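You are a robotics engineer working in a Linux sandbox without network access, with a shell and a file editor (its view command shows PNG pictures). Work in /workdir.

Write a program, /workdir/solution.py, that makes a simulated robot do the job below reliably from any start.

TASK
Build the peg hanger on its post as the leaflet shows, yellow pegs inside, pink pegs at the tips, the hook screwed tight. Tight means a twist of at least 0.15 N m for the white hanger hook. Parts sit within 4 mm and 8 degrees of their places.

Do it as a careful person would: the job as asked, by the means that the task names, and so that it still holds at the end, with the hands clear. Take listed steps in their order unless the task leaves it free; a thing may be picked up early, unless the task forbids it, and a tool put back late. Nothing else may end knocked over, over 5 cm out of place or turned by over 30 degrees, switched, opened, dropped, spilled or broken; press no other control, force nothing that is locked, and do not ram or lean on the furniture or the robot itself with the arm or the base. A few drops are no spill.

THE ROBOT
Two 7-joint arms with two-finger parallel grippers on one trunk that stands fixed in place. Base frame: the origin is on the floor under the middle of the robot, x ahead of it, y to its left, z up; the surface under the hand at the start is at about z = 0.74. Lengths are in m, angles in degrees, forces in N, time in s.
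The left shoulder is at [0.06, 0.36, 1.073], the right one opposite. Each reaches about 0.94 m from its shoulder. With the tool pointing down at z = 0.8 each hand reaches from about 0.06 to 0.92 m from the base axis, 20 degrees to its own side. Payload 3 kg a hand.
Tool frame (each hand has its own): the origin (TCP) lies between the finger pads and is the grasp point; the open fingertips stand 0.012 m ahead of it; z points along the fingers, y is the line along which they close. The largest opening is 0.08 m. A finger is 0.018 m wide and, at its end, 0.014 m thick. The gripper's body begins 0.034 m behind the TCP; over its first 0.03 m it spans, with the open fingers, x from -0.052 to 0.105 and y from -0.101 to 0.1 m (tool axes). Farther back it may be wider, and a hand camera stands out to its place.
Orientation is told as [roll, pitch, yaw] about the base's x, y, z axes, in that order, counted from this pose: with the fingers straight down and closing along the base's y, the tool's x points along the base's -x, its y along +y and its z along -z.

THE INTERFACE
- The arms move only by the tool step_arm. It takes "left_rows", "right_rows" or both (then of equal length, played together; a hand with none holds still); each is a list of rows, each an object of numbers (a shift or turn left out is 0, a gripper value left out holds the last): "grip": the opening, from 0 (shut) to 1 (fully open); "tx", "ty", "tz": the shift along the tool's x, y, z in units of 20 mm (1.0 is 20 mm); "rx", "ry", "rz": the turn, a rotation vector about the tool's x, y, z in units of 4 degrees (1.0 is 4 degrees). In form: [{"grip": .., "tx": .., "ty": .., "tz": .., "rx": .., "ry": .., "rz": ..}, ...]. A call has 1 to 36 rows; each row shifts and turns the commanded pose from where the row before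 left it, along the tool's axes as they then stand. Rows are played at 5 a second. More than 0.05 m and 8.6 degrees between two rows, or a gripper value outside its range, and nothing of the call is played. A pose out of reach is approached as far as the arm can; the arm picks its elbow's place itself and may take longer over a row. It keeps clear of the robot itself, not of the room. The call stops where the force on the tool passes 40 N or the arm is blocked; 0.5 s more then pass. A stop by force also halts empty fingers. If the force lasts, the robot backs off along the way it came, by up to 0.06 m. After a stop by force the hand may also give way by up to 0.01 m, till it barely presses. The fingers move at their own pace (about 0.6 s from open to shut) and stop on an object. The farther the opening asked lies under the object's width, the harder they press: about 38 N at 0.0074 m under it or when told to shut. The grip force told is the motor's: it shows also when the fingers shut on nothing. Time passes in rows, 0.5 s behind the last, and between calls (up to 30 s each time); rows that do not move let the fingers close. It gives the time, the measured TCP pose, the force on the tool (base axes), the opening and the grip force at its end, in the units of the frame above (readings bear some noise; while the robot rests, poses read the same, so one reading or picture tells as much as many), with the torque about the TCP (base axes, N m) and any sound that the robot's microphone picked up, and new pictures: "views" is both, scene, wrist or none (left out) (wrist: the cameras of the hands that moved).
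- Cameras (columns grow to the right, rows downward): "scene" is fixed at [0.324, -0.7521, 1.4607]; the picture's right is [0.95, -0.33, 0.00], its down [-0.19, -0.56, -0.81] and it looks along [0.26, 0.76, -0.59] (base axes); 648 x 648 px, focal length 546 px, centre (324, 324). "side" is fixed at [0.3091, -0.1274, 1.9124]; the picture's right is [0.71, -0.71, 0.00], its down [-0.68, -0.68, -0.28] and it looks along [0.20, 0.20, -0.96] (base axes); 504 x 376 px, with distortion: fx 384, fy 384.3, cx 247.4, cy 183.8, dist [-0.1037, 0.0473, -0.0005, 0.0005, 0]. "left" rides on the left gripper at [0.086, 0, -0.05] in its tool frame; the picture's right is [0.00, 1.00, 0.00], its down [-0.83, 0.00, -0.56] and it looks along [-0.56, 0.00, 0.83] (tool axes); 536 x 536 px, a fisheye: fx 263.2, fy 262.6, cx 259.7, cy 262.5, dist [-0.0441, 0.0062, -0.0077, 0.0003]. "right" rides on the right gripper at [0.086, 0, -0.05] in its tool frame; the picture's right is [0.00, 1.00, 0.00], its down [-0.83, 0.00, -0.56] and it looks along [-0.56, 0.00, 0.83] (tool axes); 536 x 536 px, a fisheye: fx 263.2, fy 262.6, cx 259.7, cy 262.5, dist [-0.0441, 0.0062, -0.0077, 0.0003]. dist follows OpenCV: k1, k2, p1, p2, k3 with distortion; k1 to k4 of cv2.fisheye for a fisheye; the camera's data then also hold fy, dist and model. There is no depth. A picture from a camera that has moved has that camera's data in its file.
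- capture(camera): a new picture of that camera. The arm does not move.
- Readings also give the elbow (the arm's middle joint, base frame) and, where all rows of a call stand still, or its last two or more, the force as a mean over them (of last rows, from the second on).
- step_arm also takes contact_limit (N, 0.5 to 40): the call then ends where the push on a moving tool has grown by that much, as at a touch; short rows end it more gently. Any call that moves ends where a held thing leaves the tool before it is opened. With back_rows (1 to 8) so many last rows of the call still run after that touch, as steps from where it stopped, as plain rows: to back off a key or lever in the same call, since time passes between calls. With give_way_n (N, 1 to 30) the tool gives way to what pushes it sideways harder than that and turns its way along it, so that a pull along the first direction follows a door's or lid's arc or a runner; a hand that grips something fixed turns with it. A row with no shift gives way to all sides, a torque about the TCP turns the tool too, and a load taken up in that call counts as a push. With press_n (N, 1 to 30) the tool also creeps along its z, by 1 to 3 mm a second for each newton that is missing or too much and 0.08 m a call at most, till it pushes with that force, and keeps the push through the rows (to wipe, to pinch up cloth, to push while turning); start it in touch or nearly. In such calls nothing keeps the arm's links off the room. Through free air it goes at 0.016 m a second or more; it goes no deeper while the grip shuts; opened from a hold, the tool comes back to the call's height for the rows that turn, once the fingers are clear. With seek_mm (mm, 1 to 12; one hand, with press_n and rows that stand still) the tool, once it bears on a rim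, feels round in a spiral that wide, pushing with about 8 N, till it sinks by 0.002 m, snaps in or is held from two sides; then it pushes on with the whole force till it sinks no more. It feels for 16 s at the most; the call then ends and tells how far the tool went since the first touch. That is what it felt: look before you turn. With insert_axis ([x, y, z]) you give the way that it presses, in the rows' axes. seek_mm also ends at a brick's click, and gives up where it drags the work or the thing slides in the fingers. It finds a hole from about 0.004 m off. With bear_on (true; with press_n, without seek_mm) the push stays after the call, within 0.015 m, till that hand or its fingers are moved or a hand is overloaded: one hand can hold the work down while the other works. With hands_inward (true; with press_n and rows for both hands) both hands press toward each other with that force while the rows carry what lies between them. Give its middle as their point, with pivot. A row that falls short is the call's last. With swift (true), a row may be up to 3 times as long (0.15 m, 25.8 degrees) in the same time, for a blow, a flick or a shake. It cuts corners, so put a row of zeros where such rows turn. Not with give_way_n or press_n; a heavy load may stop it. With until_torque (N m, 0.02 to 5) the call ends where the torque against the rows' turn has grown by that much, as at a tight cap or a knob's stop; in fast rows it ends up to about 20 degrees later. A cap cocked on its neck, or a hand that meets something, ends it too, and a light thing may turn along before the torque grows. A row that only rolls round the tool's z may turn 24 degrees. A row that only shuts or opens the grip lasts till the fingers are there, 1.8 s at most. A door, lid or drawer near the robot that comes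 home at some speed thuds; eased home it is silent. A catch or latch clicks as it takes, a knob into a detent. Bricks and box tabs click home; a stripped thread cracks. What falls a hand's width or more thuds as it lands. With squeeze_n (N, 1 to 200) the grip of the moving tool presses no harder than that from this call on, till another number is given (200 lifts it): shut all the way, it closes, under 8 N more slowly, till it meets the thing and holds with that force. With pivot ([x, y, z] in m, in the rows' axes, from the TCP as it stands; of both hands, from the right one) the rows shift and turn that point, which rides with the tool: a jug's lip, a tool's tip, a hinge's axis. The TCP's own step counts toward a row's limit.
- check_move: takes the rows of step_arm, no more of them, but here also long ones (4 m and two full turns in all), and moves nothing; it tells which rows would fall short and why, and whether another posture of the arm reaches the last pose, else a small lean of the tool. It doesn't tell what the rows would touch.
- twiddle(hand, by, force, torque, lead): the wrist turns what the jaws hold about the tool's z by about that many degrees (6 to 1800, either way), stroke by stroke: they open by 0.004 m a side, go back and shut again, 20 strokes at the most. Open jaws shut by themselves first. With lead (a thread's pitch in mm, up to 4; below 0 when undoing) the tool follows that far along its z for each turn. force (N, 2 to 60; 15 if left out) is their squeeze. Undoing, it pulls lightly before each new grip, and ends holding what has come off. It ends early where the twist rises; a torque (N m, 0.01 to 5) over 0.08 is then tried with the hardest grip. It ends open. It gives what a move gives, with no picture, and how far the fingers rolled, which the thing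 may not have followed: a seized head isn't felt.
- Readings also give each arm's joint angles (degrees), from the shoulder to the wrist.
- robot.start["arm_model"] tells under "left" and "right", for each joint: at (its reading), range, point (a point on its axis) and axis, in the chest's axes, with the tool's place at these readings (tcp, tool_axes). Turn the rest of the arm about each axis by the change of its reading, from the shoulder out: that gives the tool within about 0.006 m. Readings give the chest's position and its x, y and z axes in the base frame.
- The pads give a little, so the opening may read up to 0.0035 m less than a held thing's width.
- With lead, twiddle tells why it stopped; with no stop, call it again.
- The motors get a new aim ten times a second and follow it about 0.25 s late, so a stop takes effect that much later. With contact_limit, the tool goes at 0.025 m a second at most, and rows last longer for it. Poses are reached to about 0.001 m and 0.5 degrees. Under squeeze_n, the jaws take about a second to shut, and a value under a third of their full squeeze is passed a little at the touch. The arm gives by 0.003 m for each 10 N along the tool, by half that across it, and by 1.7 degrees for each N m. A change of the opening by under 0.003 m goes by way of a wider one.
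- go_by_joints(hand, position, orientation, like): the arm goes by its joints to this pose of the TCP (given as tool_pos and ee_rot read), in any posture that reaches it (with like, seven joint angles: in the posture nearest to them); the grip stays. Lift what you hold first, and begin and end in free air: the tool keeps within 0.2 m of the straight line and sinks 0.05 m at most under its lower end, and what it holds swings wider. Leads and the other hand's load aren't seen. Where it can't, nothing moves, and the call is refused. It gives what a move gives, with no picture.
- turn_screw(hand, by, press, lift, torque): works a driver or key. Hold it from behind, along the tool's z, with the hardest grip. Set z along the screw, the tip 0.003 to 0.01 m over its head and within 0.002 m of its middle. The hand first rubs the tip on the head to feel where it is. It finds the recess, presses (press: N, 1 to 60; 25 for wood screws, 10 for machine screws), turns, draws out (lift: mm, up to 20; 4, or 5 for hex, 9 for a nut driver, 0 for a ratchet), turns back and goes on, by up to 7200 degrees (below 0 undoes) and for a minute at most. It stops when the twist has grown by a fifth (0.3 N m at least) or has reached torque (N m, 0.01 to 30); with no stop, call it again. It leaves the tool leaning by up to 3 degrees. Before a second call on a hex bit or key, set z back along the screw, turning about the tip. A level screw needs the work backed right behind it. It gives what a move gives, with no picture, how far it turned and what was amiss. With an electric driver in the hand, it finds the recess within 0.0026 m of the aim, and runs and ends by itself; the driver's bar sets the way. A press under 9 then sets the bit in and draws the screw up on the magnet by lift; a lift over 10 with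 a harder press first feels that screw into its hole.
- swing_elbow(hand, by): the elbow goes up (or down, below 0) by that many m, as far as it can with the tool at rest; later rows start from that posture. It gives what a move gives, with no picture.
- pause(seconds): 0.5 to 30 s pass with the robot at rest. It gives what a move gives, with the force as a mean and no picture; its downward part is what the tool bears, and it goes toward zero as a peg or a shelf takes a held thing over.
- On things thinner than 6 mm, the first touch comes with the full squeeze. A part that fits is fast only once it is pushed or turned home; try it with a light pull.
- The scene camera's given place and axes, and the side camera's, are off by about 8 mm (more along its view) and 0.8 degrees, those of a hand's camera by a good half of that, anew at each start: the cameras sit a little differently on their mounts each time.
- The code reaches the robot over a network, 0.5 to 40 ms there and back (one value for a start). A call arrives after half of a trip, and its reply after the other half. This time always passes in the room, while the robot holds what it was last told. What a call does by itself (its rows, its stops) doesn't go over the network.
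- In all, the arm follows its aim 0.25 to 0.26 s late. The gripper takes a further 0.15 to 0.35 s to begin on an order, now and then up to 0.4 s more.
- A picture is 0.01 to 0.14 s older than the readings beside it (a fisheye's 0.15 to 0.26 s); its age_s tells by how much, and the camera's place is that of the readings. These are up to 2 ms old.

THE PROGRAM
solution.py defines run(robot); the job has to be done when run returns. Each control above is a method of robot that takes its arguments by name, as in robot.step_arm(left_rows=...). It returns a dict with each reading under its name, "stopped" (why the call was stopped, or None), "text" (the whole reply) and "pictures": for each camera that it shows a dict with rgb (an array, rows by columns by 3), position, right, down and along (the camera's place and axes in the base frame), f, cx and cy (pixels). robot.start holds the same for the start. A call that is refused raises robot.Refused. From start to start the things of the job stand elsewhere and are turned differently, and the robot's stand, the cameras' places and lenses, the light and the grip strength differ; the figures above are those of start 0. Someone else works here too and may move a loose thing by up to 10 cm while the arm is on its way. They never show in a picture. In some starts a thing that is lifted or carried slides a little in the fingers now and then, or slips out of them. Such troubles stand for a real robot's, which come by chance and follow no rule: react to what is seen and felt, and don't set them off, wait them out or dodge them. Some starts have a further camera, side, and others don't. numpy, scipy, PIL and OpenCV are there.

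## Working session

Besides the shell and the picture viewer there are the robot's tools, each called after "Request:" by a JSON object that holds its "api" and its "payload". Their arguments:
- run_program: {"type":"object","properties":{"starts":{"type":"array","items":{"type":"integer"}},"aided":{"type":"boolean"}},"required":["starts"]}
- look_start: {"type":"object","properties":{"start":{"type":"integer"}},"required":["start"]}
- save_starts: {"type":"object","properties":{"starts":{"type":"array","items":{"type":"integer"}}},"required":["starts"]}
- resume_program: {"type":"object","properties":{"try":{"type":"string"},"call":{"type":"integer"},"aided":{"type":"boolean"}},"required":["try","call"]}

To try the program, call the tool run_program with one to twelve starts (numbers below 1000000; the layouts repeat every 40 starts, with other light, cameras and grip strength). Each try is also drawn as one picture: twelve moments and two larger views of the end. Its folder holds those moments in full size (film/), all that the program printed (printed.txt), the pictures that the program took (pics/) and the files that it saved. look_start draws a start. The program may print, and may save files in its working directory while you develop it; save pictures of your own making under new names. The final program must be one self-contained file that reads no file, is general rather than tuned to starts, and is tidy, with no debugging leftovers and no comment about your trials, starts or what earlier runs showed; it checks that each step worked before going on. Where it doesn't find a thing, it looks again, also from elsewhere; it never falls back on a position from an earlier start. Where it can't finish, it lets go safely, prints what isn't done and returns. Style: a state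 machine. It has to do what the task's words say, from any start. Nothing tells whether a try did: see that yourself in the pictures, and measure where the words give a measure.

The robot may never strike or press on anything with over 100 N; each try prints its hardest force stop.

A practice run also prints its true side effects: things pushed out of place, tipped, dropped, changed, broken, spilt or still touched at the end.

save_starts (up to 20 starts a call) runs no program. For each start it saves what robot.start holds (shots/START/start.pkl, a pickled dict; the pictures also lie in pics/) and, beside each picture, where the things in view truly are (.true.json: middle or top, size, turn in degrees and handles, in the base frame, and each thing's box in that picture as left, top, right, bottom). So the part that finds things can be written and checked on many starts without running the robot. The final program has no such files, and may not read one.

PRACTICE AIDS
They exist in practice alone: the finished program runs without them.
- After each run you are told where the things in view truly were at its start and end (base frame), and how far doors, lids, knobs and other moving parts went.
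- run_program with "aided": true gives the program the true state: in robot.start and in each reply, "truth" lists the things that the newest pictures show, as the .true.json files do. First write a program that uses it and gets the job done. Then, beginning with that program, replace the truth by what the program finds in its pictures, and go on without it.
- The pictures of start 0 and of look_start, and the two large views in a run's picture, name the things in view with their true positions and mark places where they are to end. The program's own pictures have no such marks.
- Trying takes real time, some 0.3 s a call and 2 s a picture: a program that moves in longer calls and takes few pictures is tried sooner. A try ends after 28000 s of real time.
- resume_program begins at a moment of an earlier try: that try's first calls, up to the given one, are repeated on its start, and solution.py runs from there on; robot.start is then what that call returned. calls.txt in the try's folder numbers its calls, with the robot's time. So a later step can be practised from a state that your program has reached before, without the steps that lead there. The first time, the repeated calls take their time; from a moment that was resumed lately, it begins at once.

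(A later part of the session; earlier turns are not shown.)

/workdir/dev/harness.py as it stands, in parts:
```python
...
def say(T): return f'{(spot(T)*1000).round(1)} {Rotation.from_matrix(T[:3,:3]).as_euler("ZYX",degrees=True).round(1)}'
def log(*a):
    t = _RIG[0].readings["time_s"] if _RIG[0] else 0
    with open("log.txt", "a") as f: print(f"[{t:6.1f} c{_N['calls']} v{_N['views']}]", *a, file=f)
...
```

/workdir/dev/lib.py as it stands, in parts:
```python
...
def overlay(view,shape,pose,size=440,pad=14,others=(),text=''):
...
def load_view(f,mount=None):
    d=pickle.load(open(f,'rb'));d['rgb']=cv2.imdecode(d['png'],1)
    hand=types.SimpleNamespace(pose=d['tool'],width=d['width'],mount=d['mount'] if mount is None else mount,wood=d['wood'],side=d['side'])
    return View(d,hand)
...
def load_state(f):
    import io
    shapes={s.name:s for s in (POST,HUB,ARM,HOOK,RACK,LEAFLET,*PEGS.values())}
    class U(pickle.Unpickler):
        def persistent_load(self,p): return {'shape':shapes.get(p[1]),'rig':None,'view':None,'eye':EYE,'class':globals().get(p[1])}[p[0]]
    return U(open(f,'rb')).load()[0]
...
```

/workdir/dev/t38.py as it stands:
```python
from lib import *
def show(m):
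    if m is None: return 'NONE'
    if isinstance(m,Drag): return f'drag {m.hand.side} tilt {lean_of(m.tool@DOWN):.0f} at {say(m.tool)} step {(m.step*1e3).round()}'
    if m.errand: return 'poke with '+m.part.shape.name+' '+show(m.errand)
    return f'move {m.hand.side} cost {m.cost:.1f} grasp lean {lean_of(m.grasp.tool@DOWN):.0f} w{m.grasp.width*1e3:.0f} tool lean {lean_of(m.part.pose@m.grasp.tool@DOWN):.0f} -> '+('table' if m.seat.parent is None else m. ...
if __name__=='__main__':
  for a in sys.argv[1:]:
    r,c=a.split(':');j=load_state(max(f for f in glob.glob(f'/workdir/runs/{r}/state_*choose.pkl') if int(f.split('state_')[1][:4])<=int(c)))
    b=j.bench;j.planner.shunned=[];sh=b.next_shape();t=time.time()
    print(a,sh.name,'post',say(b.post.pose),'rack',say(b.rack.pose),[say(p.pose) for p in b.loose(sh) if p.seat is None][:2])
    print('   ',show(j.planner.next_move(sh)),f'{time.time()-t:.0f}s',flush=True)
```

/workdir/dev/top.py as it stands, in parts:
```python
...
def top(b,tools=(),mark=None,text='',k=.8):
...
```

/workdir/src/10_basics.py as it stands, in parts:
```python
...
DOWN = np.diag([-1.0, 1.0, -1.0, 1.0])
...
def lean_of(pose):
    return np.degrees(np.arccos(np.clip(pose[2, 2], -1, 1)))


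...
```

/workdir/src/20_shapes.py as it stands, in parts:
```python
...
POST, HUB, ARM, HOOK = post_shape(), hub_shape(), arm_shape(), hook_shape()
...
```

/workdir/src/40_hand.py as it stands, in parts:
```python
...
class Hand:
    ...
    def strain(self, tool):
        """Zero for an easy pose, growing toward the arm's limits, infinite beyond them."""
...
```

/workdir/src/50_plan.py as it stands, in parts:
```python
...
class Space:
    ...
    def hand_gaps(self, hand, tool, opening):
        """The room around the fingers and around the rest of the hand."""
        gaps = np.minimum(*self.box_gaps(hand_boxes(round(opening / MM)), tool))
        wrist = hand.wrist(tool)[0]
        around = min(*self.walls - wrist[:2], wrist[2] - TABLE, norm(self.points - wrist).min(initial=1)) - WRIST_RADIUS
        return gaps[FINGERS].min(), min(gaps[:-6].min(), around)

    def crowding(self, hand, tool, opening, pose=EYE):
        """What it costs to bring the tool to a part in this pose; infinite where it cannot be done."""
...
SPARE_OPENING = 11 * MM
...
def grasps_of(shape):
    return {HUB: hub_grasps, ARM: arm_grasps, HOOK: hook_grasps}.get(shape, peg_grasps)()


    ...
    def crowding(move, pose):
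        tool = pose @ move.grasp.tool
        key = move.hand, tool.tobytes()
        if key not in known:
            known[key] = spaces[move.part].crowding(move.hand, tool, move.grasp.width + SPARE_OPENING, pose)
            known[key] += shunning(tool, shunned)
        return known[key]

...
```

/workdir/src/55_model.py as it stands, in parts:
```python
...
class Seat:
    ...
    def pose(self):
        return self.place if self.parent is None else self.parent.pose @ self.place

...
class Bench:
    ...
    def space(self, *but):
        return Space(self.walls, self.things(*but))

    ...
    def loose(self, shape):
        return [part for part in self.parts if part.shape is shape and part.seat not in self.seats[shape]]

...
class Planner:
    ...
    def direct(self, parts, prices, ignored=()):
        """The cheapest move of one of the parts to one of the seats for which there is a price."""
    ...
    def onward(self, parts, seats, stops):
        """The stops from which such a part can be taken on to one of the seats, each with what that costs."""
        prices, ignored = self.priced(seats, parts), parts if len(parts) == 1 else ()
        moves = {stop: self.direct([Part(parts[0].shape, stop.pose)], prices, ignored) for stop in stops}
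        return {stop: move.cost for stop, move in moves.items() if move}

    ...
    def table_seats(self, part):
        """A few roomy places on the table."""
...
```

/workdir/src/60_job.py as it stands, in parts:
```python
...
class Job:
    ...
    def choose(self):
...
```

```bash
cd /workdir; cat > dev/ev.sh <<'E'
# events of a run: bash dev/ev.sh runs/NNN_*
for d in "$@"; do echo "== $d"; awk '/SETBACK|DROP/{f=1} f||/\] drag|towed/' $d/log.txt | grep -E "SETBACK|DROP|\] drag |\] poke|towed|heard: (crack)|  found " | sed -E 's/\[ *[0-9.]+ (c[0-9]+) (v[0-9]+)\]/\1 \2/; s/SETBACK/!/; s/ +/ /g; s/([0-9])\.[0-9]+e\+02/\1xx/g; s/\.[0-9] /  /g; s/\.[0-9]?\]/]/g; s/ +/ /g' | cut -c1-${W:-100}; done
E
bash dev/ev.sh runs/029_start80 runs/029_start81 runs/029_start86 runs/029_start92 runs/029_start96
```

```text
== runs/029_start80
c145 v24 DROP arm [608 284 868] [-1xx -0.000e+00 -1.000e-01] row 3 of 19 r 166
c147 v24 ! carry the arm slipped out
c157 v27 found arm [603 285 740. ] [-160. 0. 0] 0.73
c243 v37 DROP arm [605 304 874] [-55 -0 0] row 9 of 16 r 140
c245 v37 ! carry the arm slipped out
c255 v40 found arm [648 280 740. ] [-122 0. 0. ] 0.65
c255 v40 drag left [648 280 740. ] [-122 0. 0. ] tool [637 268 777] [-59 -53. 180. ] [-0.041 0.057]
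c255 v40 ! drag no free way for the left hand
c255 v40 drag left [648 280 740. ] [-122 0. 0. ] tool [645 285 777] [-79 -48 180. ] [-0.041 0.057]
c255 v40 ! drag no free way for the left hand
c255 v40 drag left [648 280 740. ] [-122 0. 0. ] tool [655 289 777] [-59 -45 180. ] [-0.041 0.057]
c255 v40 ! drag no free way for the left hand
c255 v40 drag left [648 280 740. ] [-122 0. 0. ] tool [651 286 777] [-127 -55 -180. ] [-0.041 0.057]
c255 v40 ! drag no free way for the left hand
c255 v40 drag left [648 280 740. ] [-122 0. 0. ] tool [652. 282 777] [-97 -57. 180. ] [-0.099 0.017]
c255 v40 ! drag no free way for the left hand
== runs/029_start81
c173 v28 DROP arm [505 226 812] [117 -0 0. ] row 1 of 9 r 238
c175 v28 ! carry the arm slipped out
c185 v31 found arm [507 228. 740. ] [120 0. 0. ] 0.8
c285 v43 ! approach the arm is not where it was
c294 v46 found arm [522 306. 740. ] [53 0. 0. ] 0.64
c303 v47 DROP arm [562 290 875] [46 0 -0] row 5 of 18 r 205
c305 v47 ! carry the arm slipped out
c315 v50 found arm [557 295 740. ] [48 0. 0. ] 0.8
c353 v54 DROP hook [792 25 877] [-80 0. -0] row 6 of 11 r 149
c355 v54 ! carry the hook slipped out
c365 v57 found hook [789 30 740. ] [-72 0. 0. ] 0.61
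c365 v57 drag left [789 30 740. ] [-72 0. 0. ] tool [792 33 849] [-150 5 -180. ] [-0.038 -0.012]
c384 v61 found hook [755 18 740. ] [-70 0. 0. ] 0.57
c558 v81 DROP yellow peg [581 -93 903. ] [-1xx 1.00e-01 2.00e-01] row 0 of 13 r 275
c560 v81 ! carry the yellow peg slipped out
c602 v94 ! approach the yellow peg is not where it was
c630 v103 found yellow peg [ 583 -144. 813. ] [ 84 -85 0. ] 0.37
c630 v103 drag left [ 583 -144. 813. ] [ 84 -85 0. ] tool [ 585 -121 833] [-154 -1 -180. ] [-0.004 -
c643 v104 ! drag the fingers touched something beside the yellow peg
c644 v104 drag left [ 582 -146 813. ] [ 83. -85 0. ] tool [ 584 -119 833] [ 18 1. 180. ] [-0.005 -0.
c652 v105 ! drag the yellow peg is not where it was
c745 v123 DROP yellow peg [541 -96 905] [-83 -0 -0] row 3 of 20 r 299
c747 v123 ! carry the yellow peg slipped out
c785 v135 found yellow peg [ 728 -125 747. ] [-84 0. 87] 0.61
c887 v146 ! choose no yellow peg is in sight
c942 v164 ! choose no yellow peg is in sight
== runs/029_start86
c87 v18 ! grasp the arm slipped out
c97 v21 found arm [688 -55 740. ] [177. 0. 0] 0.75
c125 v24 DROP arm [638 140 868] [124 -0 -0. ] row 3 of 17 r 117
c127 v24 ! carry the arm slipped out
c137 v27 found arm [640 134 740. ] [119 0. 0. ] 0.8
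c225 v37 DROP arm [593 119 864] [165 0. 0. ] row 8 of 11 r 119
c227 v37 ! carry the arm slipped out
c237 v40 found arm [611 110 740. ] [175 -0. 0. ] 0.68
c329 v50 DROP hook [ 855 -224 871] [-27. 1 -0] row 4 of 14 r 332
c331 v50 ! carry the hook slipped out
c341 v53 found hook [ 834 -193 740. ] [-22 0. 0. ] 0.75
c451 v66 ! carry the yellow peg slipped out
c530 v82 DROP yellow peg [597 -55 991] [53 0. -0. ] row 7 of 17 r 122
c532 v82 ! carry the yellow peg slipped out
c542 v85 found yellow peg [538 -76 750. ] [ 11 -85 0. ] 0.45
c586 v95 poke left [538 -76 750. ] [ 11 -85 0. ] tool [586 -82 824] [ 79 0. 180. ] [-0.11 0.021]
c621 v100 found yellow peg [481. -46 750. ] [-21 -85 0. ] 0.59
c649 v109 drag right [481. -46 750. ] [-21 -85 0. ] tool [496 -46 778. ] [-32 -30 180. ] [-0.037 0.0
c649 v109 ! drag no free way for the right hand
c649 v109 drag left [481. -46 750. ] [-21 -85 0. ] tool [483 -49 778] [-33 -19. 180. ] [-0.037 0.014
c667 v113 found yellow peg [445 -32 750. ] [-21 -85 0. ] 0.58
c667 v113 found yellow peg [ 492 -212 813. ] [-124 85 0. ] 0.36
c667 v113 drag left [ 492 -212 813. ] [-124 85 0. ] tool [ 505 -193 833] [-154 -1 -180. ] [ 0.033 -0
c690 v117 found yellow peg [ 509 -222 810. ] [152 -0. -87] 0.39
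c690 v117 drag left [ 509 -222 810. ] [152 -0. -87] tool [ 520 -202 828] [-154 -1 -180. ] [0.004 0.0
c721 v124 found yellow peg [ 513 -197 810. ] [-27 0. 87] 0.4
c782 v130 ! release the yellow peg is not in its seat
c791 v133 found yellow peg [557 103 747. ] [-29 0. 87] 0.77
c791 v133 drag right [557 103 747. ] [-29 0. 87] tool [561 124 768] [-54 -53. 180. ] [-0.061 0.035]
c791 v133 ! drag no free way for the right hand
c791 v133 drag right [557 103 747. ] [-29 0. 87] tool [571 137 767] [-44 -55 180. ] [-0.061 0.035]
c791 v133 ! drag no free way for the right hand
c791 v133 drag right [557 103 747. ] [-29 0. 87] tool [571 140 767] [-25 -57 180. ] [-0.061 0.035]
c791 v133 ! drag no free way for the right hand
c791 v133 drag right [557 103 747. ] [-29 0. 87] tool [579 149 766] [-45 -53 180. ] [-0.061 0.035]
c791 v133 ! drag no free way for the right hand
c791 v133 drag left [557 103 747. ] [-29 0. 87] tool [580 151 766] [-75 -54 180. ] [-0.061 0.035]
c792 v133 ! drag no free way for the left hand
c792 v133 drag right [557 103 747. ] [-29 0. 87] tool [549 102 771] [ -1 -59 180. ] [-0.061 0.035]
c793 v133 ! drag no free way for the right hand
c793 v133 drag left [557 103 747. ] [-29 0. 87] tool [555. 118 770] [-77 -59 180. ] [-0.026 0.096]
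c794 v133 ! drag no free way for the left hand
c805 v134 poke left [557 103 747. ] [-29 0. 87] tool [592 166 820. ] [ 90 0. 180. ] [-0.016 -0.028]
c838 v139 found yellow peg [545 81 747. ] [-28 0. 87] 0.54
== runs/029_start92
c119 v21 DROP arm [696. 181 871] [44 0. 0] row 9 of 12 r 73
c121 v21 ! carry the arm slipped out
c131 v24 found arm [781 213 740. ] [141 -0. 0. ] 0.83
c195 v31 DROP arm [384 114 829] [-12 -0 -0] row 1 of 12 r 255
c197 v31 ! carry the arm slipped out
c207 v34 found arm [385 111 740. ] [-12. 0. 0] 0.75
c287 v44 DROP hook [725 -24 878] [-1xx -1.000e-01 -1.000e-01] row 8 of 14 r 186
c289 v44 ! carry the hook slipped out
c299 v47 found hook [722 -13 740. ] [-157 0. 0. ] 0.48
c444 v63 DROP yellow peg [644 20 923. ] [-96 0 -0] row 5 of 7 r 131
c446 v63 ! carry the yellow peg slipped out
c456 v66 found yellow peg [587 -28 747. ] [-67 0. 87] 0.72
c470 v67 poke left [587 -28 747. ] [-67 0. 87] tool [560 -30 824] [ 90 0. -180. ] [0.112 0.001]
c503 v72 found yellow peg [649 -11 747. ] [-42 0. 87] 0.7
c503 v72 drag right [649 -11 747. ] [-42 0. 87] tool [674 10 768] [126 -46 180. ] [ 0.017 -0.036]
c504 v72 ! drag no free way for the right hand
c504 v72 drag right [649 -11 747. ] [-42 0. 87] tool [682 20 767] [112 -47 180. ] [ 0.017 -0.036]
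c504 v72 ! drag no free way for the right hand
c504 v72 drag right [649 -11 747. ] [-42 0. 87] tool [694 28 766] [113 -47 180. ] [ 0.017 -0.036]
c504 v72 ! drag no free way for the right hand
c504 v72 drag right [649 -11 747. ] [-42 0. 87] tool [686 16 767] [ 86. -50. 180] [ 0.038 -0.014]
c504 v72 ! drag no free way for the right hand
c504 v72 drag right [649 -11 747. ] [-42 0. 87] tool [6xx 6.000e-01 7xx] [133 -45 180. ] [ 0.015 -0.
c520 v76 found yellow peg [656 -17 747. ] [140. -0. -87] 0.65
c520 v76 drag right [656 -17 747. ] [140. -0. -87] tool [685 7 767] [120. -55 180. ] [ 0.018 -0.035]
c523 v77 ! drag the yellow peg is not where it was
c554 v86 found yellow peg [654 -27 747. ] [-42 0. 87] 0.39
c554 v86 drag left [654 -27 747. ] [-42 0. 87] tool [665 -26 772] [ 57 -27 180. ] [ 0.03 -0.027]
c558 v87 ! drag the yellow peg is not where it was
c571 v90 found yellow peg [655. -28 747. ] [-41 0. 87] 0.41
c571 v90 drag right [655. -28 747. ] [-41 0. 87] tool [652 -34 772] [150 -39 180. ] [ 0.03 -0.027]
c583 v91 ! drag the fingers touched something beside the yellow peg
== runs/029_start96
c134 v23 DROP arm [659 113 871] [-90. 0. 0] row 7 of 8 r 106
c136 v23 ! carry the arm slipped out
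c146 v26 found arm [607 45 761] [ 25. 2 -177] 0.6
c146 v26 drag left [607 45 761] [ 25. 2 -177] tool [650 67 777] [116 -29 180. ] [-0.068 -0.074]
c165 v30 found arm [581 24 760] [ 19 5 180. ] 0.77
c165 v30 drag right [581 24 760] [ 19 5 180. ] tool [597 26 777] [-122 -14 180. ] [-0.005 -0 ]
c189 v34 found arm [581. -65 760] [ 18 5 180. ] 0.71
c189 v34 drag left [581. -65 760] [ 18 5 180. ] tool [635 -46 771] [ 88 -0 180. ] [-0.089 0.045]
c208 v38 found arm [548. -44 748. ] [14 -0. 90. ] 0.52
c208 v38 drag left [548. -44 748. ] [14 -0. 90. ] tool [607 -38 771. ] [ 88 -0 180. ] [0.039 0.01 ]
c227 v42 found arm [583 -36 748. ] [14 -0. 90. ] 0.58
c312 v51 DROP arm [654 321 870] [143 0. 0] row 6 of 11 r 188
c314 v51 ! carry the arm slipped out
c324 v54 found arm [687 361 748. ] [-144 0. 90. ] 0.79
c373 v60 drag left [687 361 748. ] [-144 0. 90. ] tool [636 333 773] [-74. -29 180. ] [-0.033 -0.023
c392 v64 found arm [666 345 748. ] [-144 0. 90. ] 0.67
c444 v70 DROP hook [ 853 -270 782] [1xx 1.00e-01 1.00e-01] row 0 of 1 r 459
c446 v70 ! carry the hook slipped out
c456 v73 found hook [ 874. -268 740. ] [114 0. 0. ] 0.76
c630 v92 DROP yellow peg [686 97 947] [-1xx 1.00e-01 1.00e-01] row 9 of 15 r 59
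c632 v92 ! carry the yellow peg slipped out
c642 v95 found yellow peg [729 99 747. ] [-137 0. 87] 0.58
```

```bash
cd /workdir; awk '/ c504 v72/{f=1} f' runs/029_start92/log.txt | grep -vE "read seat|STATE|refit arm|around" | cut -c1-170 | sed -n 8,30p
```

```text
[ 825.2 c504 v72] SETBACK drag no free way for the right hand
[ 825.2 c504 v72] drag right [649.2 -11.3 747. ] [-42.5   0.   87.3] tool [6.635e+02 6.000e-01 7.718e+02] [133.7 -45.3 180. ] [ 0.015 -0.014]
[ 860.1 c505 v72]   SHORT 5.5 0.2 ["right joints allow a turn about the tool's z of: [70.0, -290.0]"]
[ 861.1 c507 v73]   refit yellow peg [649.9 -11.7 747. ] [-43.    0.   87.3] moved [0.8 0.5] match 0.67
[ 868.5 c510 v73]   dragged [679.5 -14.7 764.5] [ 133.5  -45.4 -179.6] [-0.27 -0.1   0.66]
[ 884.5 c520 v76]   found yellow peg [656.6 -17.4 747. ] [140.   -0.  -87.3] 0.65
[ 884.5 c520 v76] drag right [656.6 -17.4 747. ] [140.   -0.  -87.3] tool [685.9   7.4 767.4] [120.  -55.2 180. ] [ 0.018 -0.035]
[ 921.4 c523 v77]   refit yellow peg [656.6 -17.4 747. ] [140.   -0.  -87.3] moved [0. 0.] match 0.0
[ 921.4 c523 v77] SETBACK drag the yellow peg is not where it was
[ 971.4 c546 v83]   SHORT 5.7 0.4 ["right joints allow a turn about the tool's z of: [110.0, -240.0]"]
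[ 982.5 c554 v86]   found yellow peg [654.9 -27.6 747. ] [-42.2   0.   87.3] 0.39
[ 982.5 c554 v86] drag left [654.9 -27.6 747. ] [-42.2   0.   87.3] tool [665.4 -26.2 772.2] [ 57.1 -27.1 180. ] [ 0.03  -0.027]
[1016.4 c555 v86]   SHORT 4.9 0.3 ["right joints allow a turn about the tool's z of: [190.0, -260.0]"]
[1021.3 c556 v86]   SHORT 4.3 0.1 ["left joints allow a turn about the tool's z of: [150.0, -220.0]"]
[1022.3 c558 v87]   refit yellow peg [655.6 -28.3 747. ] [-40.8   0.   87.3] moved [0.9 1.4] match 0.33
[1022.3 c558 v87] SETBACK drag the yellow peg is not where it was
[1026.0 c561 v87]   SHORT 4.5 0.1 ["left joints allow a turn about the tool's z of: [150.0, -220.0]"]
[1041.4 c571 v90]   found yellow peg [655.  -28.7 747. ] [-41.6   0.   87.3] 0.41
[1041.4 c571 v90] drag right [655.  -28.7 747. ] [-41.6   0.   87.3] tool [652.5 -34.7 772.4] [150.9 -39.4 180. ] [ 0.03  -0.027]
[1073.2 c572 v90] swing left 4 1.16 0.25
[1084.3 c577 v90]   SHORT 6.5 0.3 ["right joints allow a turn about the tool's z of: [80.0, -280.0]"]
[1085.3 c579 v91]   refit yellow peg [657.2 -30.3 747. ] [-39.9   0.   87.3] moved [2.8 1.7] match 0.44
[1086.5 c580 v91]   STOPPED stopped in row 2 (right hand): the force on the tool changed by as much as was asked; the commanded pose now lies on the row's line, as far al
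```

View /workdir/runs/029_start92/film.png

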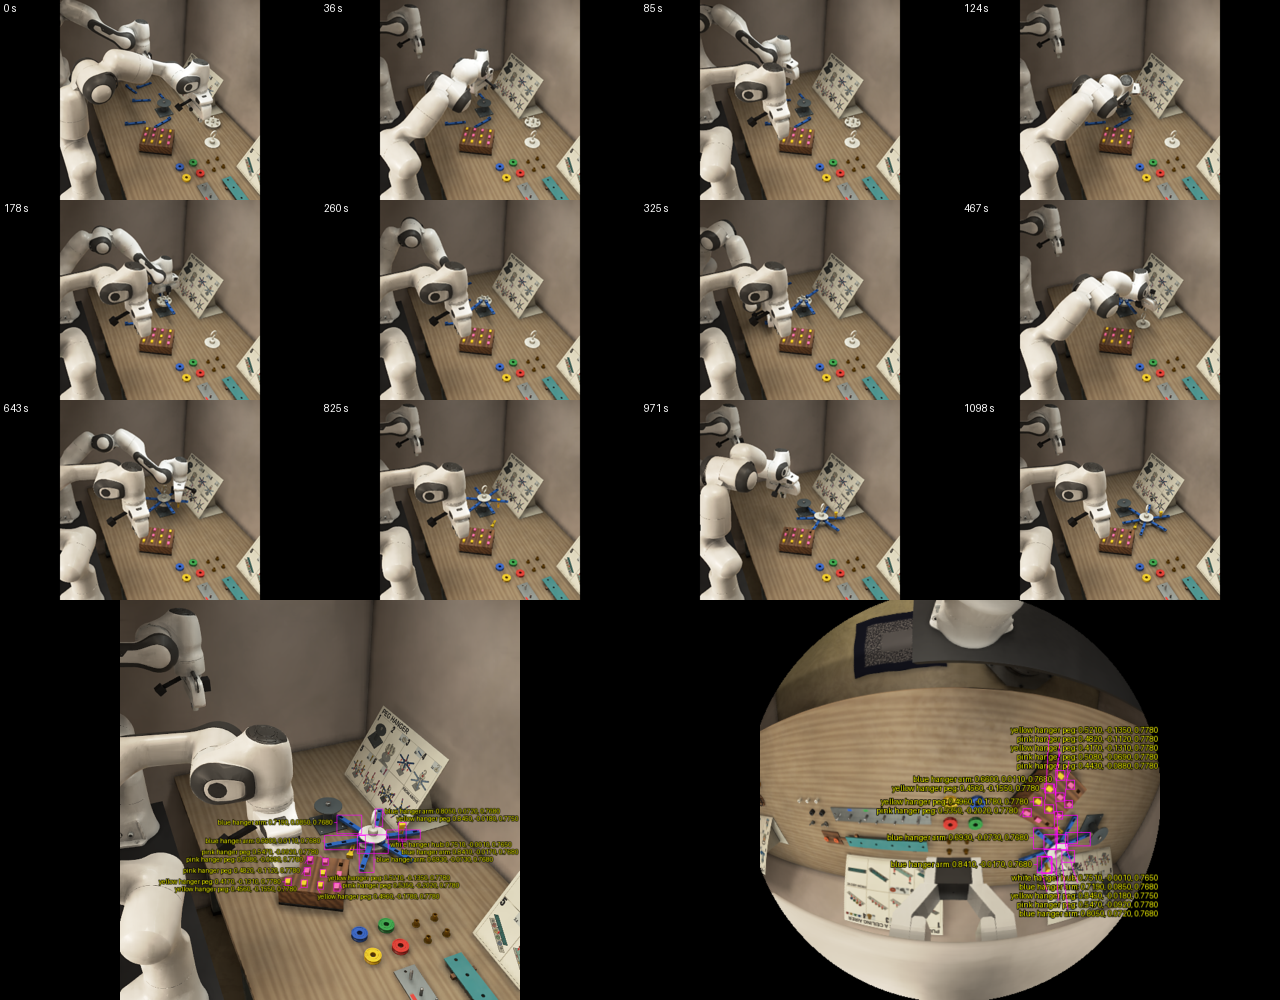

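```bash
cd /workdir; for s in 89 97; do bash dev/ev.sh runs/029_start$s | awk '/DROP hook/{f=1} f' | head -14; done; cat dev/top.py; sed -n 195,275p src/20_shapes.py
```

```text
c272 v44 DROP hook [686 86 878] [17 1 0] row 12 of 15 r 69
c274 v44 ! carry the hook slipped out
c284 v47 found hook [798 -80 783] [174 6 113] 0.4
c284 v47 drag right [798 -80 783] [174 6 113] tool [811 -44. 803] [-176 10 -180. ] [-0.069 0.01 ]
c300 v51 found hook [797 -89 782] [ -4 -5 -115] 0.54
c300 v51 drag right [797 -89 782] [ -4 -5 -115] tool [806 -55 837] [-50 -11 180. ] [-0.099 0.012]
c316 v55 found hook [806 -90 782] [ 3 -5 -115] 0.63
c316 v55 drag right [806 -90 782] [ 3 -5 -115] tool [808 -42 801] [-122 8 180. ] [ 0.003 -0 ]
c332 v59 found hook [ 770 -173 782] [152 -5 115] 0.54
c332 v59 drag right [ 770 -173 782] [152 -5 115] tool [ 788 -135 800] [-154 -1 -180. ] [-0.047 0.052
c350 v63 found hook [ 756 -149 782] [ -30. -5 -115] 0.66
c350 v63 drag right [ 756 -149 782] [ -30. -5 -115] tool [ 776 -119 836] [154 1 180. ] [-0.058 0.082
c367 v67 found hook [ 756 -149 782] [ -30 -5 -115] 0.62
c367 v67 drag right [ 756 -149 782] [ -30 -5 -115] tool [ 783 -112 837] [-171 9 -180. ] [-0.057 0.08
c454 v77 DROP hook [705 45 880] [17 1 -0. ] row 9 of 13 r 113
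c456 v77 ! carry the hook slipped out
c466 v80 found hook [721 3 782] [ -48 -5 -115] 0.49
c466 v80 drag left [721 3 782] [ -48 -5 -115] tool [747 25 836] [-118 -2 -180. ] [-0.007 -0.07 ]
c486 v84 found hook [704. -60 782] [ -36 -5 -115] 0.46
c486 v84 drag left [704. -60 782] [ -36 -5 -115] tool [727 -29 836] [ 18 1. 180. ] [ 0.002 -0.02 ]
c502 v88 found hook [699 -65 781] [ -37 -15. -113] 0.55
c502 v88 drag right [699 -65 781] [ -37 -15. -113] tool [722 -33 801] [-55 7 180. ] [0.018 0.008]
c522 v92 found hook [695 -69 782] [ -46 -5 -115] 0.41
c522 v92 drag left [695 -69 782] [ -46 -5 -115] tool [724 -43 836] [ 18 1. 180. ] [0.015 0.013]
c539 v96 found hook [693 -71 782] [ -46 -5 -115] 0.45
c539 v96 drag left [693 -71 782] [ -46 -5 -115] tool [728 -40 837] [-122 8 -180. ] [0.03 0.026]
c555 v100 found hook [693 -71 782] [ -46 -5 -115] 0.4
c555 v100 drag left [693 -71 782] [ -46 -5 -115] tool [720 -45. 836] [ 72 -2 180. ] [0.03 0.026]
from lib import *
def top(b,tools=(),mark=None,text='',k=.8):
    im=np.full((int(850*k),int(700*k),3),255,np.uint8);uv=lambda P:np.int32(np.c_[(P[:,0]-.3)*1e3*k,(.5-P[:,1])*1e3*k])
    col={'blue':(255,120,0),'yellow':(0,200,220),'pink':(200,100,255),'white':(170,170,170),'grey':(90,90,90),None:(40,80,130)}
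    for t in sorted(b.things(),key=lambda t:t.points()[:,2].max()+.01*(t.shape in PEGS.values())):
        for c in t.shape.corners: cv2.fillConvexPoly(im,cv2.convexHull(uv(carried(t.pose,c))),col[t.shape.colour])
    if mark is not None:
        for c in mark.shape.corners: cv2.polylines(im,[cv2.convexHull(uv(carried(mark.pose,c)))],True,(0,0,255))
    for T in tools:
        for lo,hi in hand_boxes(0): cv2.polylines(im,[cv2.convexHull(uv(carried(T,np.array(list(itertools.product(*zip(lo,hi)))))))],True,(0,150,0))
    cv2.rectangle(im,(-5,int((.5-b.walls[1])*1e3*k)),(int((b.walls[0]-.3)*1e3*k),9999),(0,0,0));cv2.putText(im,text,(5,20),0,.6,(0,0,0),2);return im
if __name__=='__main__':
    ims=[]
    for a in sys.argv[1:]:
        r,c=a.split(':');j=load_state(max(f for f in glob.glob(f'/workdir/runs/{r}/state_*choose.pkl') if int(f.split('state_')[1][:4])<=int(c)))
        b=j.bench;p=[p for p in b.loose(b.next_shape()) if p.seat is None][-1];sp=b.space(p)
        P=[(h,T) for T in presses_on(p) for h in j.hands if h.strain(T)<np.inf and sp.crowding(h,T,0.)<np.inf];print(a,len(P),[(h.side[0],round(lean_of(T@DOWN))) for h,T in P][:10])
        ims.append(top(b,[T for h,T in P[:1]],p,a))
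    grid(ims,len(ims))


def peg_shape(colour):
    """The origin is under the head; the shank, with its window and its pivot, points down."""
    shape = Shape(colour + " peg", colour, 180, 1.5)
    shape.prism(oblong(20.2, 14), 0.4, 9.6)
    shape.solid(oblong(12.6, 8.5), -47, 0.4)
    shape.solid(oblong(8.4, 8.5), -PEG_DEPTH, -47)
    shape.rim(oblong(8.4, 8.5), -PEG_DEPTH)
    flank = (6.9, 0), (6.9, -14.3), (6.33, -33.6), (6.55, -46.8), (4.2, -PEG_DEPTH)
    for (side, y), ((x0, z0), (x1, z1)) in itertools.product(oblong(2, 8.5), zip(flank, flank[1:])):
        shape.line([side * x0, y, z0], [side * x1, y, z1])
    for y in (-4.25, 4.25):
        shape.line([-3.8, y, -14.3], [3.8, y, -14.3])
        for x, z in polygon(1, 8):
            shape.samples(np.array([[2.55 * x, y, 2.55 * z - 33.6]]), np.array([[-z, 0, x]]))
    return shape


def rack_shape():
    shape = Shape("rack", None, 180, 6.0)
    shape.solid(oblong(184, 150), 0, RACK_TOP)
    return shape


@functools.cache
def rack_top_shape(filled):
    """The rack's top, with peg heads in the holes that are filled."""
    shape = Shape("rack's top", "yellow or pink", 180 if all(filled) else 360, 6.0)
    shape.rim(oblong(184, 150), RACK_TOP)
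    for hole, full in zip(HOLES, filled):
        if full:
            shape.prism(oblong(14, 20.2, *spot(hole)[:2] / MM), RACK_TOP + 0.4, RACK_TOP + 9.6)
        else:
            shape.rim(oblong(9.7, 14.8, *spot(hole)[:2] / MM), RACK_TOP)
    return shape


def leaflet_shape():
    """A leaning sheet on a flat foot; the origin is under the middle of its lower edge."""
    shape = Shape("leaflet", "white", spacing=12.0)
    corners = carried(SHEET, stacked(oblong(297, 420, 148.5), [0]) * MM) / MM
    for start, end in zip(corners, np.roll(corners, 1, 0)):
        shape.line(start, end)
    shape.solid(oblong(297, 420, 148.5), -2, 0, SHEET)
    shape.solid(oblong(195, 420, 102), 0, 3)
    return shape


SHEET = shift(z=7 * MM) @ turn(y=-60)
SLOTS = {"yellow": 60.1, "pink": 108.2}
RING = 69.7
PEG_DEPTH = 58.0
RACK_TOP = 63.0
HOLES = [shift(x * 46.1 * MM, y * 50 * MM, RACK_TOP * MM) @ turn(z=90)
         for x in (-1.5, -0.5, 0.5, 1.5) for y in (-1, 0, 1)]
POST, HUB, ARM, HOOK = post_shape(), hub_shape(), arm_shape(), hook_shape()
SPIGOT, RACK, LEAFLET = spigot_shape(), rack_shape(), leaflet_shape()
PEGS = {colour: peg_shape(colour) for colour in SLOTS}


class Part:
    """A thing where it is believed to be, and the seat that it is in, if any."""

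    def __init__(self, shape, pose, seat=None):
        self.shape, self.pose, self.seat = shape, pose, seat

    @property
    def middle(self):
        return carried(self.pose, self.shape.middle)

    @property
    def lengthwise(self):
        return self.pose[:3, np.ptp(self.shape.cloud, axis=0).argmax()]

    def points(self):
        return carried(self.pose, self.shape.cloud)

    def hides(self, points, eye, skin):
        back = inverse(self.pose)
        return self.shape.hides(carried(back, points), carried(back, eye), skin)
```

```bash
cd /workdir/dev; export OMP_NUM_THREADS=1 OPENBLAS_NUM_THREADS=1; cat > t57.py <<'E'
from top import *
import warnings;warnings.simplefilter('ignore')
from t38 import show
ims=[];ov=[]
for run,call,v in (('029_start89',284,47),('029_start89',367,67),('029_start97',486,84)):
    j=load_state(max(f for f in glob.glob(f'/workdir/runs/{run}/state_*choose.pkl') if int(f.split('state_')[1][:4])<=call));b=j.bench;pl=j.planner
    p=b.loose(HOOK)[0];sp=b.space(p);print(run,say(p.pose))
    ok=[]
    for g in grasps_of(HOOK):
        tool=p.pose@g.tool
        for h in j.hands:
            if h.strain(tool)<np.inf:
                gaps=np.round(np.array(sp.hand_gaps(h,tool,g.width+SPARE_OPENING))*1e3);c=sp.crowding(h,tool,g.width+SPARE_OPENING,p.pose)
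                if gaps.min()>-25: print('  ',h.side[0],round(g.width*1e3),'own lean',round(lean_of(g.tool@DOWN)),'lean',round(lean_of(tool@DOWN)),gaps,round(c,1))
                if c<np.inf: ok.append(tool)
    ts=pl.table_seats(p);on=pl.onward([p],b.seats[HOOK],ts);print(len(ts),len(on),show(pl.direct([p],on)))
    ims.append(top(b,ok[:1],p,run,.6));ov.append(overlay(load_view(f'/workdir/runs/{run}/view_{v:03d}.pkl'),HOOK,p.pose,420,30))
cv2.imwrite('a.png',np.vstack([np.hstack(ims),np.hstack(ov)]))
E
python t57.py
```

```text
029_start89 [798.9 -80.3 783.1] [174.4   6.4 113.3]
48 47 NONE
029_start89 [ 756.4 -149.1  782.4] [ -30.1   -5.1 -115.2]
48 47 NONE
029_start97 [704.  -60.2 782.4] [ -36.1   -5.1 -115.2]
   l 50 own lean 95 lean 21 [-7.  0.] inf
   l 50 own lean 95 lean 21 [-7.  0.] inf
   l 30 own lean 68 lean 49 [ 13. -22.] inf
   l 30 own lean 68 lean 49 [ 13. -22.] inf
48 46 NONE
```

View /workdir/dev/a.png

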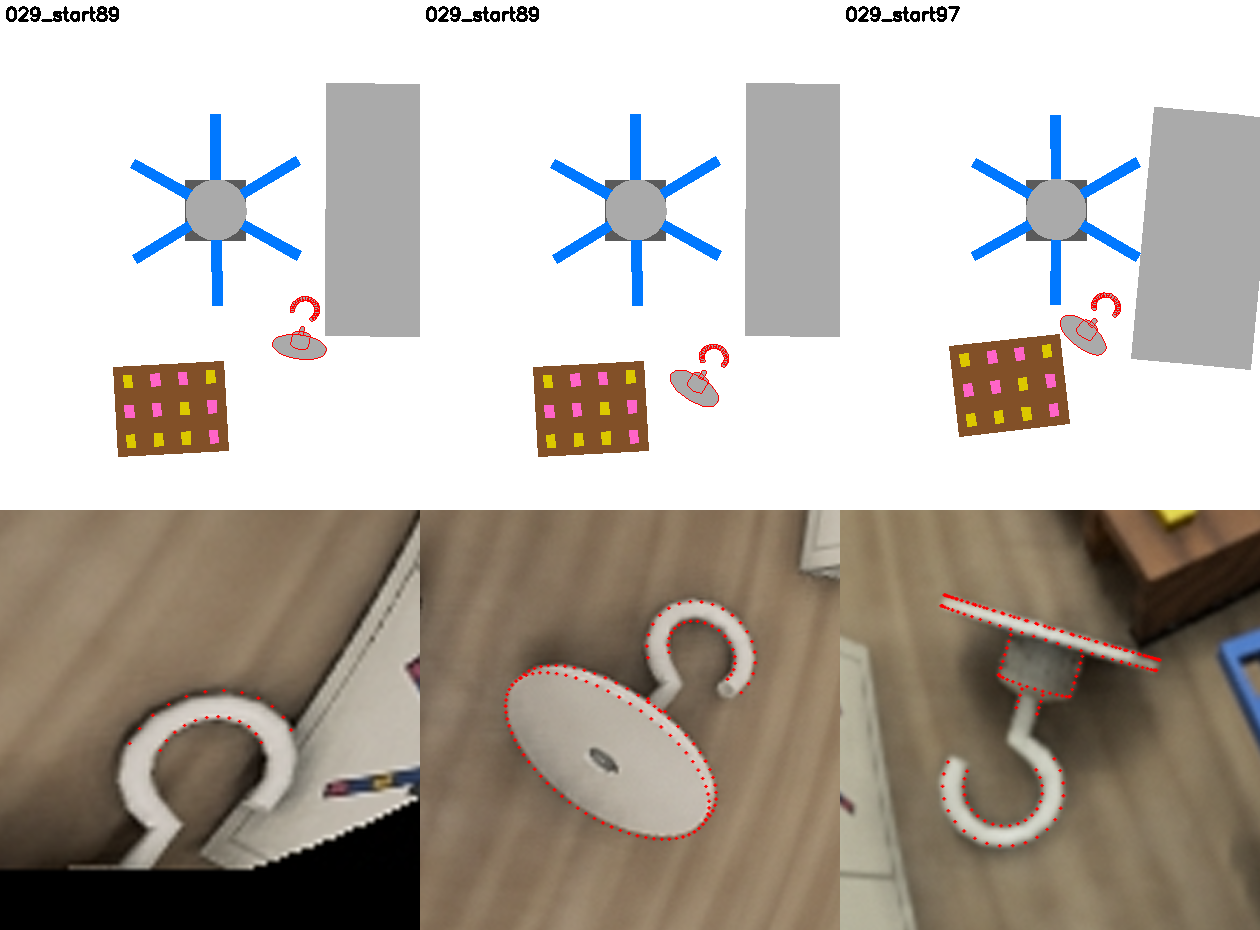

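```bash
cd /workdir; cat dev/sim.py dev/t20.py; grep -h "  grip " runs/02[689]_*/log.txt | awk '{for(i=1;i<=NF;i++) if($i=="grip") printf "%.1f\n",$(i+1)*1000}' | sort -n | uniq -c | tr '\n' ';' | tr -s ' '; sed -n 1,30p src/40_hand.py
```

```text
from ik import *
import sys,os
L=pickle.load(open('/workdir/dev/layouts.pkl','rb'))
SH={'hub':HUB,'arm':ARM,'hook':HOOK}
class FakeRobot:
    class Refused(Exception): pass
    def __init__(s,start):
        s.start=s.r=dict(start);s.k={h:Kin(start,h) for h in('left','right')};s.aim={h:s.k[h].fk(s.k[h].q)[0] for h in s.k};s.stat={h:[] for h in s.k};s.n=0;s.sw=0;s.dev=0
    def read(s):
        for h,k in s.k.items():
            T=k.fk(k.q)[0];s.r[h+'_tool_pos']=spot(T);s.r[h+'_ee_rot']=Rotation.from_matrix((T@DOWN)[:3,:3]).as_euler('xyz',degrees=True);s.r[h+'_joint angles']=k.q.copy()
        s.r['stopped']=None;s.n+=1;return s.r
    def note(s,h): k=s.k[h];s.stat[h].append([k.elbow()[1],abs(k.swivel()),abs(k.q[0]),np.delete(np.minimum(k.q-k.rng[:,0],k.rng[:,1]-k.q),3).min(),apart(k.fk(k.q)[0],s.aim[h])[0]])
    def step_arm(s,**a):
        for h in s.k:
            for r in a.get(h+'_rows',()):
                v=np.array([r.get(x,0) for x in ROW_KEYS]);A=s.aim[h];s.aim[h]=A@shift(*v[:3]*.02)@turn(*v[3:]*4)
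                s.k[h].goto(A@shift(*v[:3]*.01)@turn(*v[3:]*2));s.k[h].goto(s.aim[h]);s.note(h)
                if 'grip' in r: s.r[h+'_gripper_width']=max(.01,r['grip']*.08)
        return s.read()
    def go_by_joints(s,hand,position,orientation,like):
        k=s.k[hand];q0=k.q;k.q=np.array(like);k.goto(s.aim[hand]);s.sw+=1;s.dev=max(s.dev,apart(k.fk((q0+k.q)/2)[0],s.aim[hand])[0]);s.note(hand);return s.read()
    def report(s,wall):
        o=''
        for h,v in s.stat.items():
            v=np.array(v or [[0]*5]);o+=f' |{h[0]}'+(f' wall {(wall-v[:,0].max())*1e3:.0f}' if h=='left' else '')+f' sw {v[:,1].max():.0f} q1 {v[:,2].max():.0f} marg {v[:,3].min():.0f} err {v[:,4].max()*1e3:.0f}'
        return o+f' | swings {s.sw} dev {s.dev*1e3:.0f} calls {s.n}'
def make(k,L=L):
    s=pickle.load(open(f'/workdir/shots/{k%20}/start.pkl','rb'));rig=Rig(FakeRobot(s))
    hands=[Hand(rig,h) for h in('left','right')];b=Bench();b.walls=L[k]['walls'];b.leaflets=[Part(LEAFLET,P) for P in L[k]['leaflets']]
    for n,P in L[k]['parts']:
        if n=='post': b.set_post(P)
        elif n=='rack': b.set_rack(P if abs(yaw_of(P))<90 else P@turn(z=180))
        else: b.parts.append(Part(SH[n],P))
    for h,c in zip(b.holes,'YPYYPPYYPPPY'): b.parts.append(Part(PEGS['yellow' if c=='Y' else 'pink'],h.pose,h))
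    return b,hands
def sim(k,L=L,routes=True):
    b,hands=make(k,L);pl=Planner(b,hands);out=[];t=time.time();paths={h.side:[('start',[h.aim])] for h in hands}
    towed=False
    for n in range(40):
        sh=b.next_shape()
        if sh is None: break
        if sh in PEGS.values() and not towed:
            m=pl.tow()
            if m:
                towed=True;step=m.errand.step;b.move(b.rack,shift(*step)@b.rack.pose);out.append(f'TOW{m.hand.side[0]}{(step*1000).round()}({m.cost:.0f})');continue
        m=pl.next_move(sh)
        if m and not isinstance(m,Drag) and m.errand:
            d=m.errand;out.append(f'POKE{d.hand.side[0]}{(d.part.middle*1000).round()}{(d.step*1000).round()}');d.part.pose=shift(*d.step*.7)@d.part.pose;continue
        if isinstance(m,Drag):
            d=m
            if d:
                out.append(f'DRAG{d.hand.side[0]}{(d.part.middle*1000).round()}{(d.step*1000).round()}/{lean_of(d.tool@DOWN):.0f}');pl.shunned.append(d.tool)
                if routes:
                    h=d.hand
                    for o in hands:
                        if o is not h and o.active: o.travel(b.space(),PARKS[o.side],.03)
                        o.active=o is h
                    try: h.travel(b.space(),raised(d.tool,HOVER),0.0)
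                    except Setback as e: out.append('!'+str(e))
                    for T in (d.tool,shift(*d.step)@d.tool,raised(shift(*d.step)@d.tool,HOVER)): h.play(h.line(h.aim,T))
                d.part.pose=shift(*d.step*.85)@d.part.pose;continue
        if not m: out.append('STUCK '+sh.name+str([(p.middle*1000).round() for p in b.loose(sh)][:3]));break
        h=m.hand;tool=m.part.pose@m.grasp.tool;final=m.seat in b.seats[m.part.shape];dr=min(m.grasp.drop,m.seat.depth);note=''
        def go(h,T,op,tag):
            try: h.travel(b.space(h.load),T,op);r=''
            except Setback as e:
                r='!'+tag+str(e)[:6];pickle.dump((h.aim,T,op,h.side,h.hold,h.load and h.load.shape.name,[(p.shape.name,p.pose) for p in b.things(h.load)],b.walls),open(f'/tmp/fail{k}.pkl','wb'));h.play(h.line(h.aim,T))
            return r
        def put(T): h.play(h.line(h.aim,T))
        for o in hands:
            if o is not h and o.active and routes: note+=go(o,PARKS[o.side],.03,'p')
            o.active=o is h
        if routes:
            note+=go(h,backed(tool,m.part.pose,.045),m.grasp.width+SPARE_OPENING,'a');put(tool)
            put(raised(tool,(m.part.seat.depth if m.part.seat else 0)+.015));h.load,h.hold=m.part,inverse(m.grasp.tool)
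            note+=go(h,raised(m.goal@m.grasp.tool,m.seat.depth+.022),m.grasp.width,'c');h.load=None;put(raised(m.goal@m.grasp.tool,dr));put(raised(m.goal@m.grasp.tool,.045+dr))
        m.part.pose=m.goal@shift(z=-.0095*(sh is HOOK and final));b.put(m.part,m.seat if m.seat.parent else None)
        tilt=round(lean_of(m.grasp.tool@DOWN))
        out.append(('' if final else 'RELAY:')+h.side[0].upper()+m.part.shape.name[0]+(f'/{tilt}' if tilt else '')+('w' if m.grasp.width>.02 or m.grasp.width<.007 else '')+(f'({m.cost:.0f})' if m.cost>5 else '')+note)
    print(k,' '.join(out),f'{time.time()-t:.0f}s','\n    ',hands[0].rig.robot.report(b.walls[1]),flush=True)
if __name__=='__main__':
    for k in map(int,sys.argv[1:]): sim(k)
# stray pegs at random places: can the planner bring them home?
from sim import *
def finished(k,rng):
    b,hands=make(k)
    for sh in (HUB,ARM,HOOK):
        for p in b.loose(sh):
            s=b.vacant(b.seats[sh])[0];p.pose=s.pose@shift(z=-.0095*(sh is HOOK));b.put(p,s)
    n=rng.integers(0,12)
    for i in range(n):
        sh=b.next_shape();p=b.loose(sh)[0];S=b.vacant(b.seats[sh]);s=S[rng.integers(len(S))];p.pose=s.pose;b.put(p,s)
    return b,hands
def setup(seed):
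    rng=np.random.default_rng(seed);k=seed%20;b,hands=finished(k,rng);sh=b.next_shape();p=b.loose(sh)[0];b.put(p,None)
    while True:
        u=rng.random();c=spot(b.rack.pose)*(1-u)+spot(b.post.pose)*u+rng.normal(0,.05,3)
        rest=sh.rests[rng.integers(len(sh.rests))]
        p.pose=shift(*c[:2],TABLE)@turn(z=rng.random()*360)@shift(*-carried(rest,sh.middle)[:2])@rest
        if b.space(p).box_gaps(sh.boxes(),p.pose)[0].min()>.004 and norm(p.middle-b.post.middle)>.085 and abs(carried(inverse(b.rack.pose),p.middle)[:2]/[.092,.075]).max()>1: break
    return b,hands,sh,p
def trial(seed):
    b,hands,sh,p=setup(seed)
    pl=Planner(b,hands);out=[f'{seed} r{pl.distance(p)*1e3:.0f} {(p.middle[:2]*1e3).round()} {"flat" if abs(p.pose[2,1])>.5 else "edge" if abs(p.pose[2,0])>.5 else "stand" if p.pose[2,2]>0 else "head"}'];t=time.time()
    for n in range(8):
        m=pl.next_move(sh)
        if not m: out.append('STUCK');break
        h=m.hand
        for o in hands:
            if o is not h and o.active: o.travel(b.space(),PARKS[o.side],.03)
            o.active=o is h
        def go(T,op):
            try: h.travel(b.space(h.load),T,op)
            except Setback as e: out.append('!'+str(e)[:10]);h.play(h.line(h.aim,T))
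        if isinstance(m,Drag):
            out.append(f'drag{(m.step*1e3).round()}');pl.shunned.append(m.tool);p.pose=shift(*m.step*.6)@p.pose;continue
        if m.errand:
            d=m.errand;out.append(f'poke{(d.step*1e3).round()}');T=m.part.pose@m.grasp.tool;go(raised(T,.07),.014);h.load,h.hold=m.part,inverse(m.grasp.tool)
            go(raised(d.tool,.03),.014);h.play(h.line(h.aim,raised(shift(*d.step)@d.tool,.06)));go(raised(T,.076),.014);h.load=None;p.pose=shift(*d.step*.6)@p.pose;continue
        tool=p.pose@m.grasp.tool;go(backed(tool,p.pose,.045),m.grasp.width+SPARE_OPENING);h.play(h.line(h.aim,tool));h.play(h.line(h.aim,raised(tool,.012)));h.load,h.hold=p,inverse(m.grasp.tool)
        G=m.goal@m.grasp.tool;go(raised(G,m.seat.depth+.018),m.grasp.width);h.load=None;dr=min(m.grasp.drop,m.seat.depth);h.play(h.line(h.aim,raised(G,dr)));h.play(h.line(h.aim,raised(G,dr+.045)))
        out.append(f'{h.side[0]}/{lean_of(m.grasp.tool@DOWN):.0f}>'+('table' if m.seat.parent is None else m.seat.parent.shape.name))
        p.pose=m.goal
        if m.seat.parent is not None: break
    print(*out,f'{time.time()-t:.0f}s',hands[0].rig.robot.report(b.walls[1]),flush=True)
if __name__=="__main__":
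    for s in range(int(sys.argv[1]),int(sys.argv[2])): trial(s)
 1 5.6; 1 5.8; 1 7.8; 2 8.0; 2 8.1; 6 8.2; 3 8.3; 1 8.4; 2 8.5; 2 9.1; 1 9.2; 1 9.3; 1 9.6; 1 10.0; 4 10.3; 3 10.4; 3 10.5; 6 10.6; 1 12.5; 1 12.7; 4 12.8; 11 12.9; 27 13.0; 21 13.1; 18 13.2; 22 13.3; 16 13.4; 9 13.5; 1 13.6; 2 13.7; 1 14.6; 3 14.8; 11 14.9; 9 15.0; 23 15.1; 23 15.2; 20 15.3; 11 15.4; 7 15.5; 7 15.6; 1 19.7; 1 19.8; 4 19.9; 4 20.0; 3 20.1; 4 20.2; 3 20.3; 2 20.4; 1 20.5; 1 48.8; 1 49.9;

# ---------------------------------------------------------------- the hands

ROW_KEYS = ("tx", "ty", "tz", "rx", "ry", "rz")
FULL_OPENING = 0.08
REACH = (0.26, 0.708)
ROLL_LIMIT = 152
ELBOW_ROOM = 0.11


class Dropped(Setback):
    """The held part has left the fingers."""


class Rig:
    """The robot and its newest readings."""

    def __init__(self, robot):
        self.robot, self.readings = robot, robot.start

    def call(self, control, **arguments):
        try:
            self.readings = getattr(self.robot, control)(**arguments)
        except self.robot.Refused as refusal:
            raise Setback(f"{control} was refused: {refusal}") from None
        return self.readings["stopped"]


class Linkage:
```

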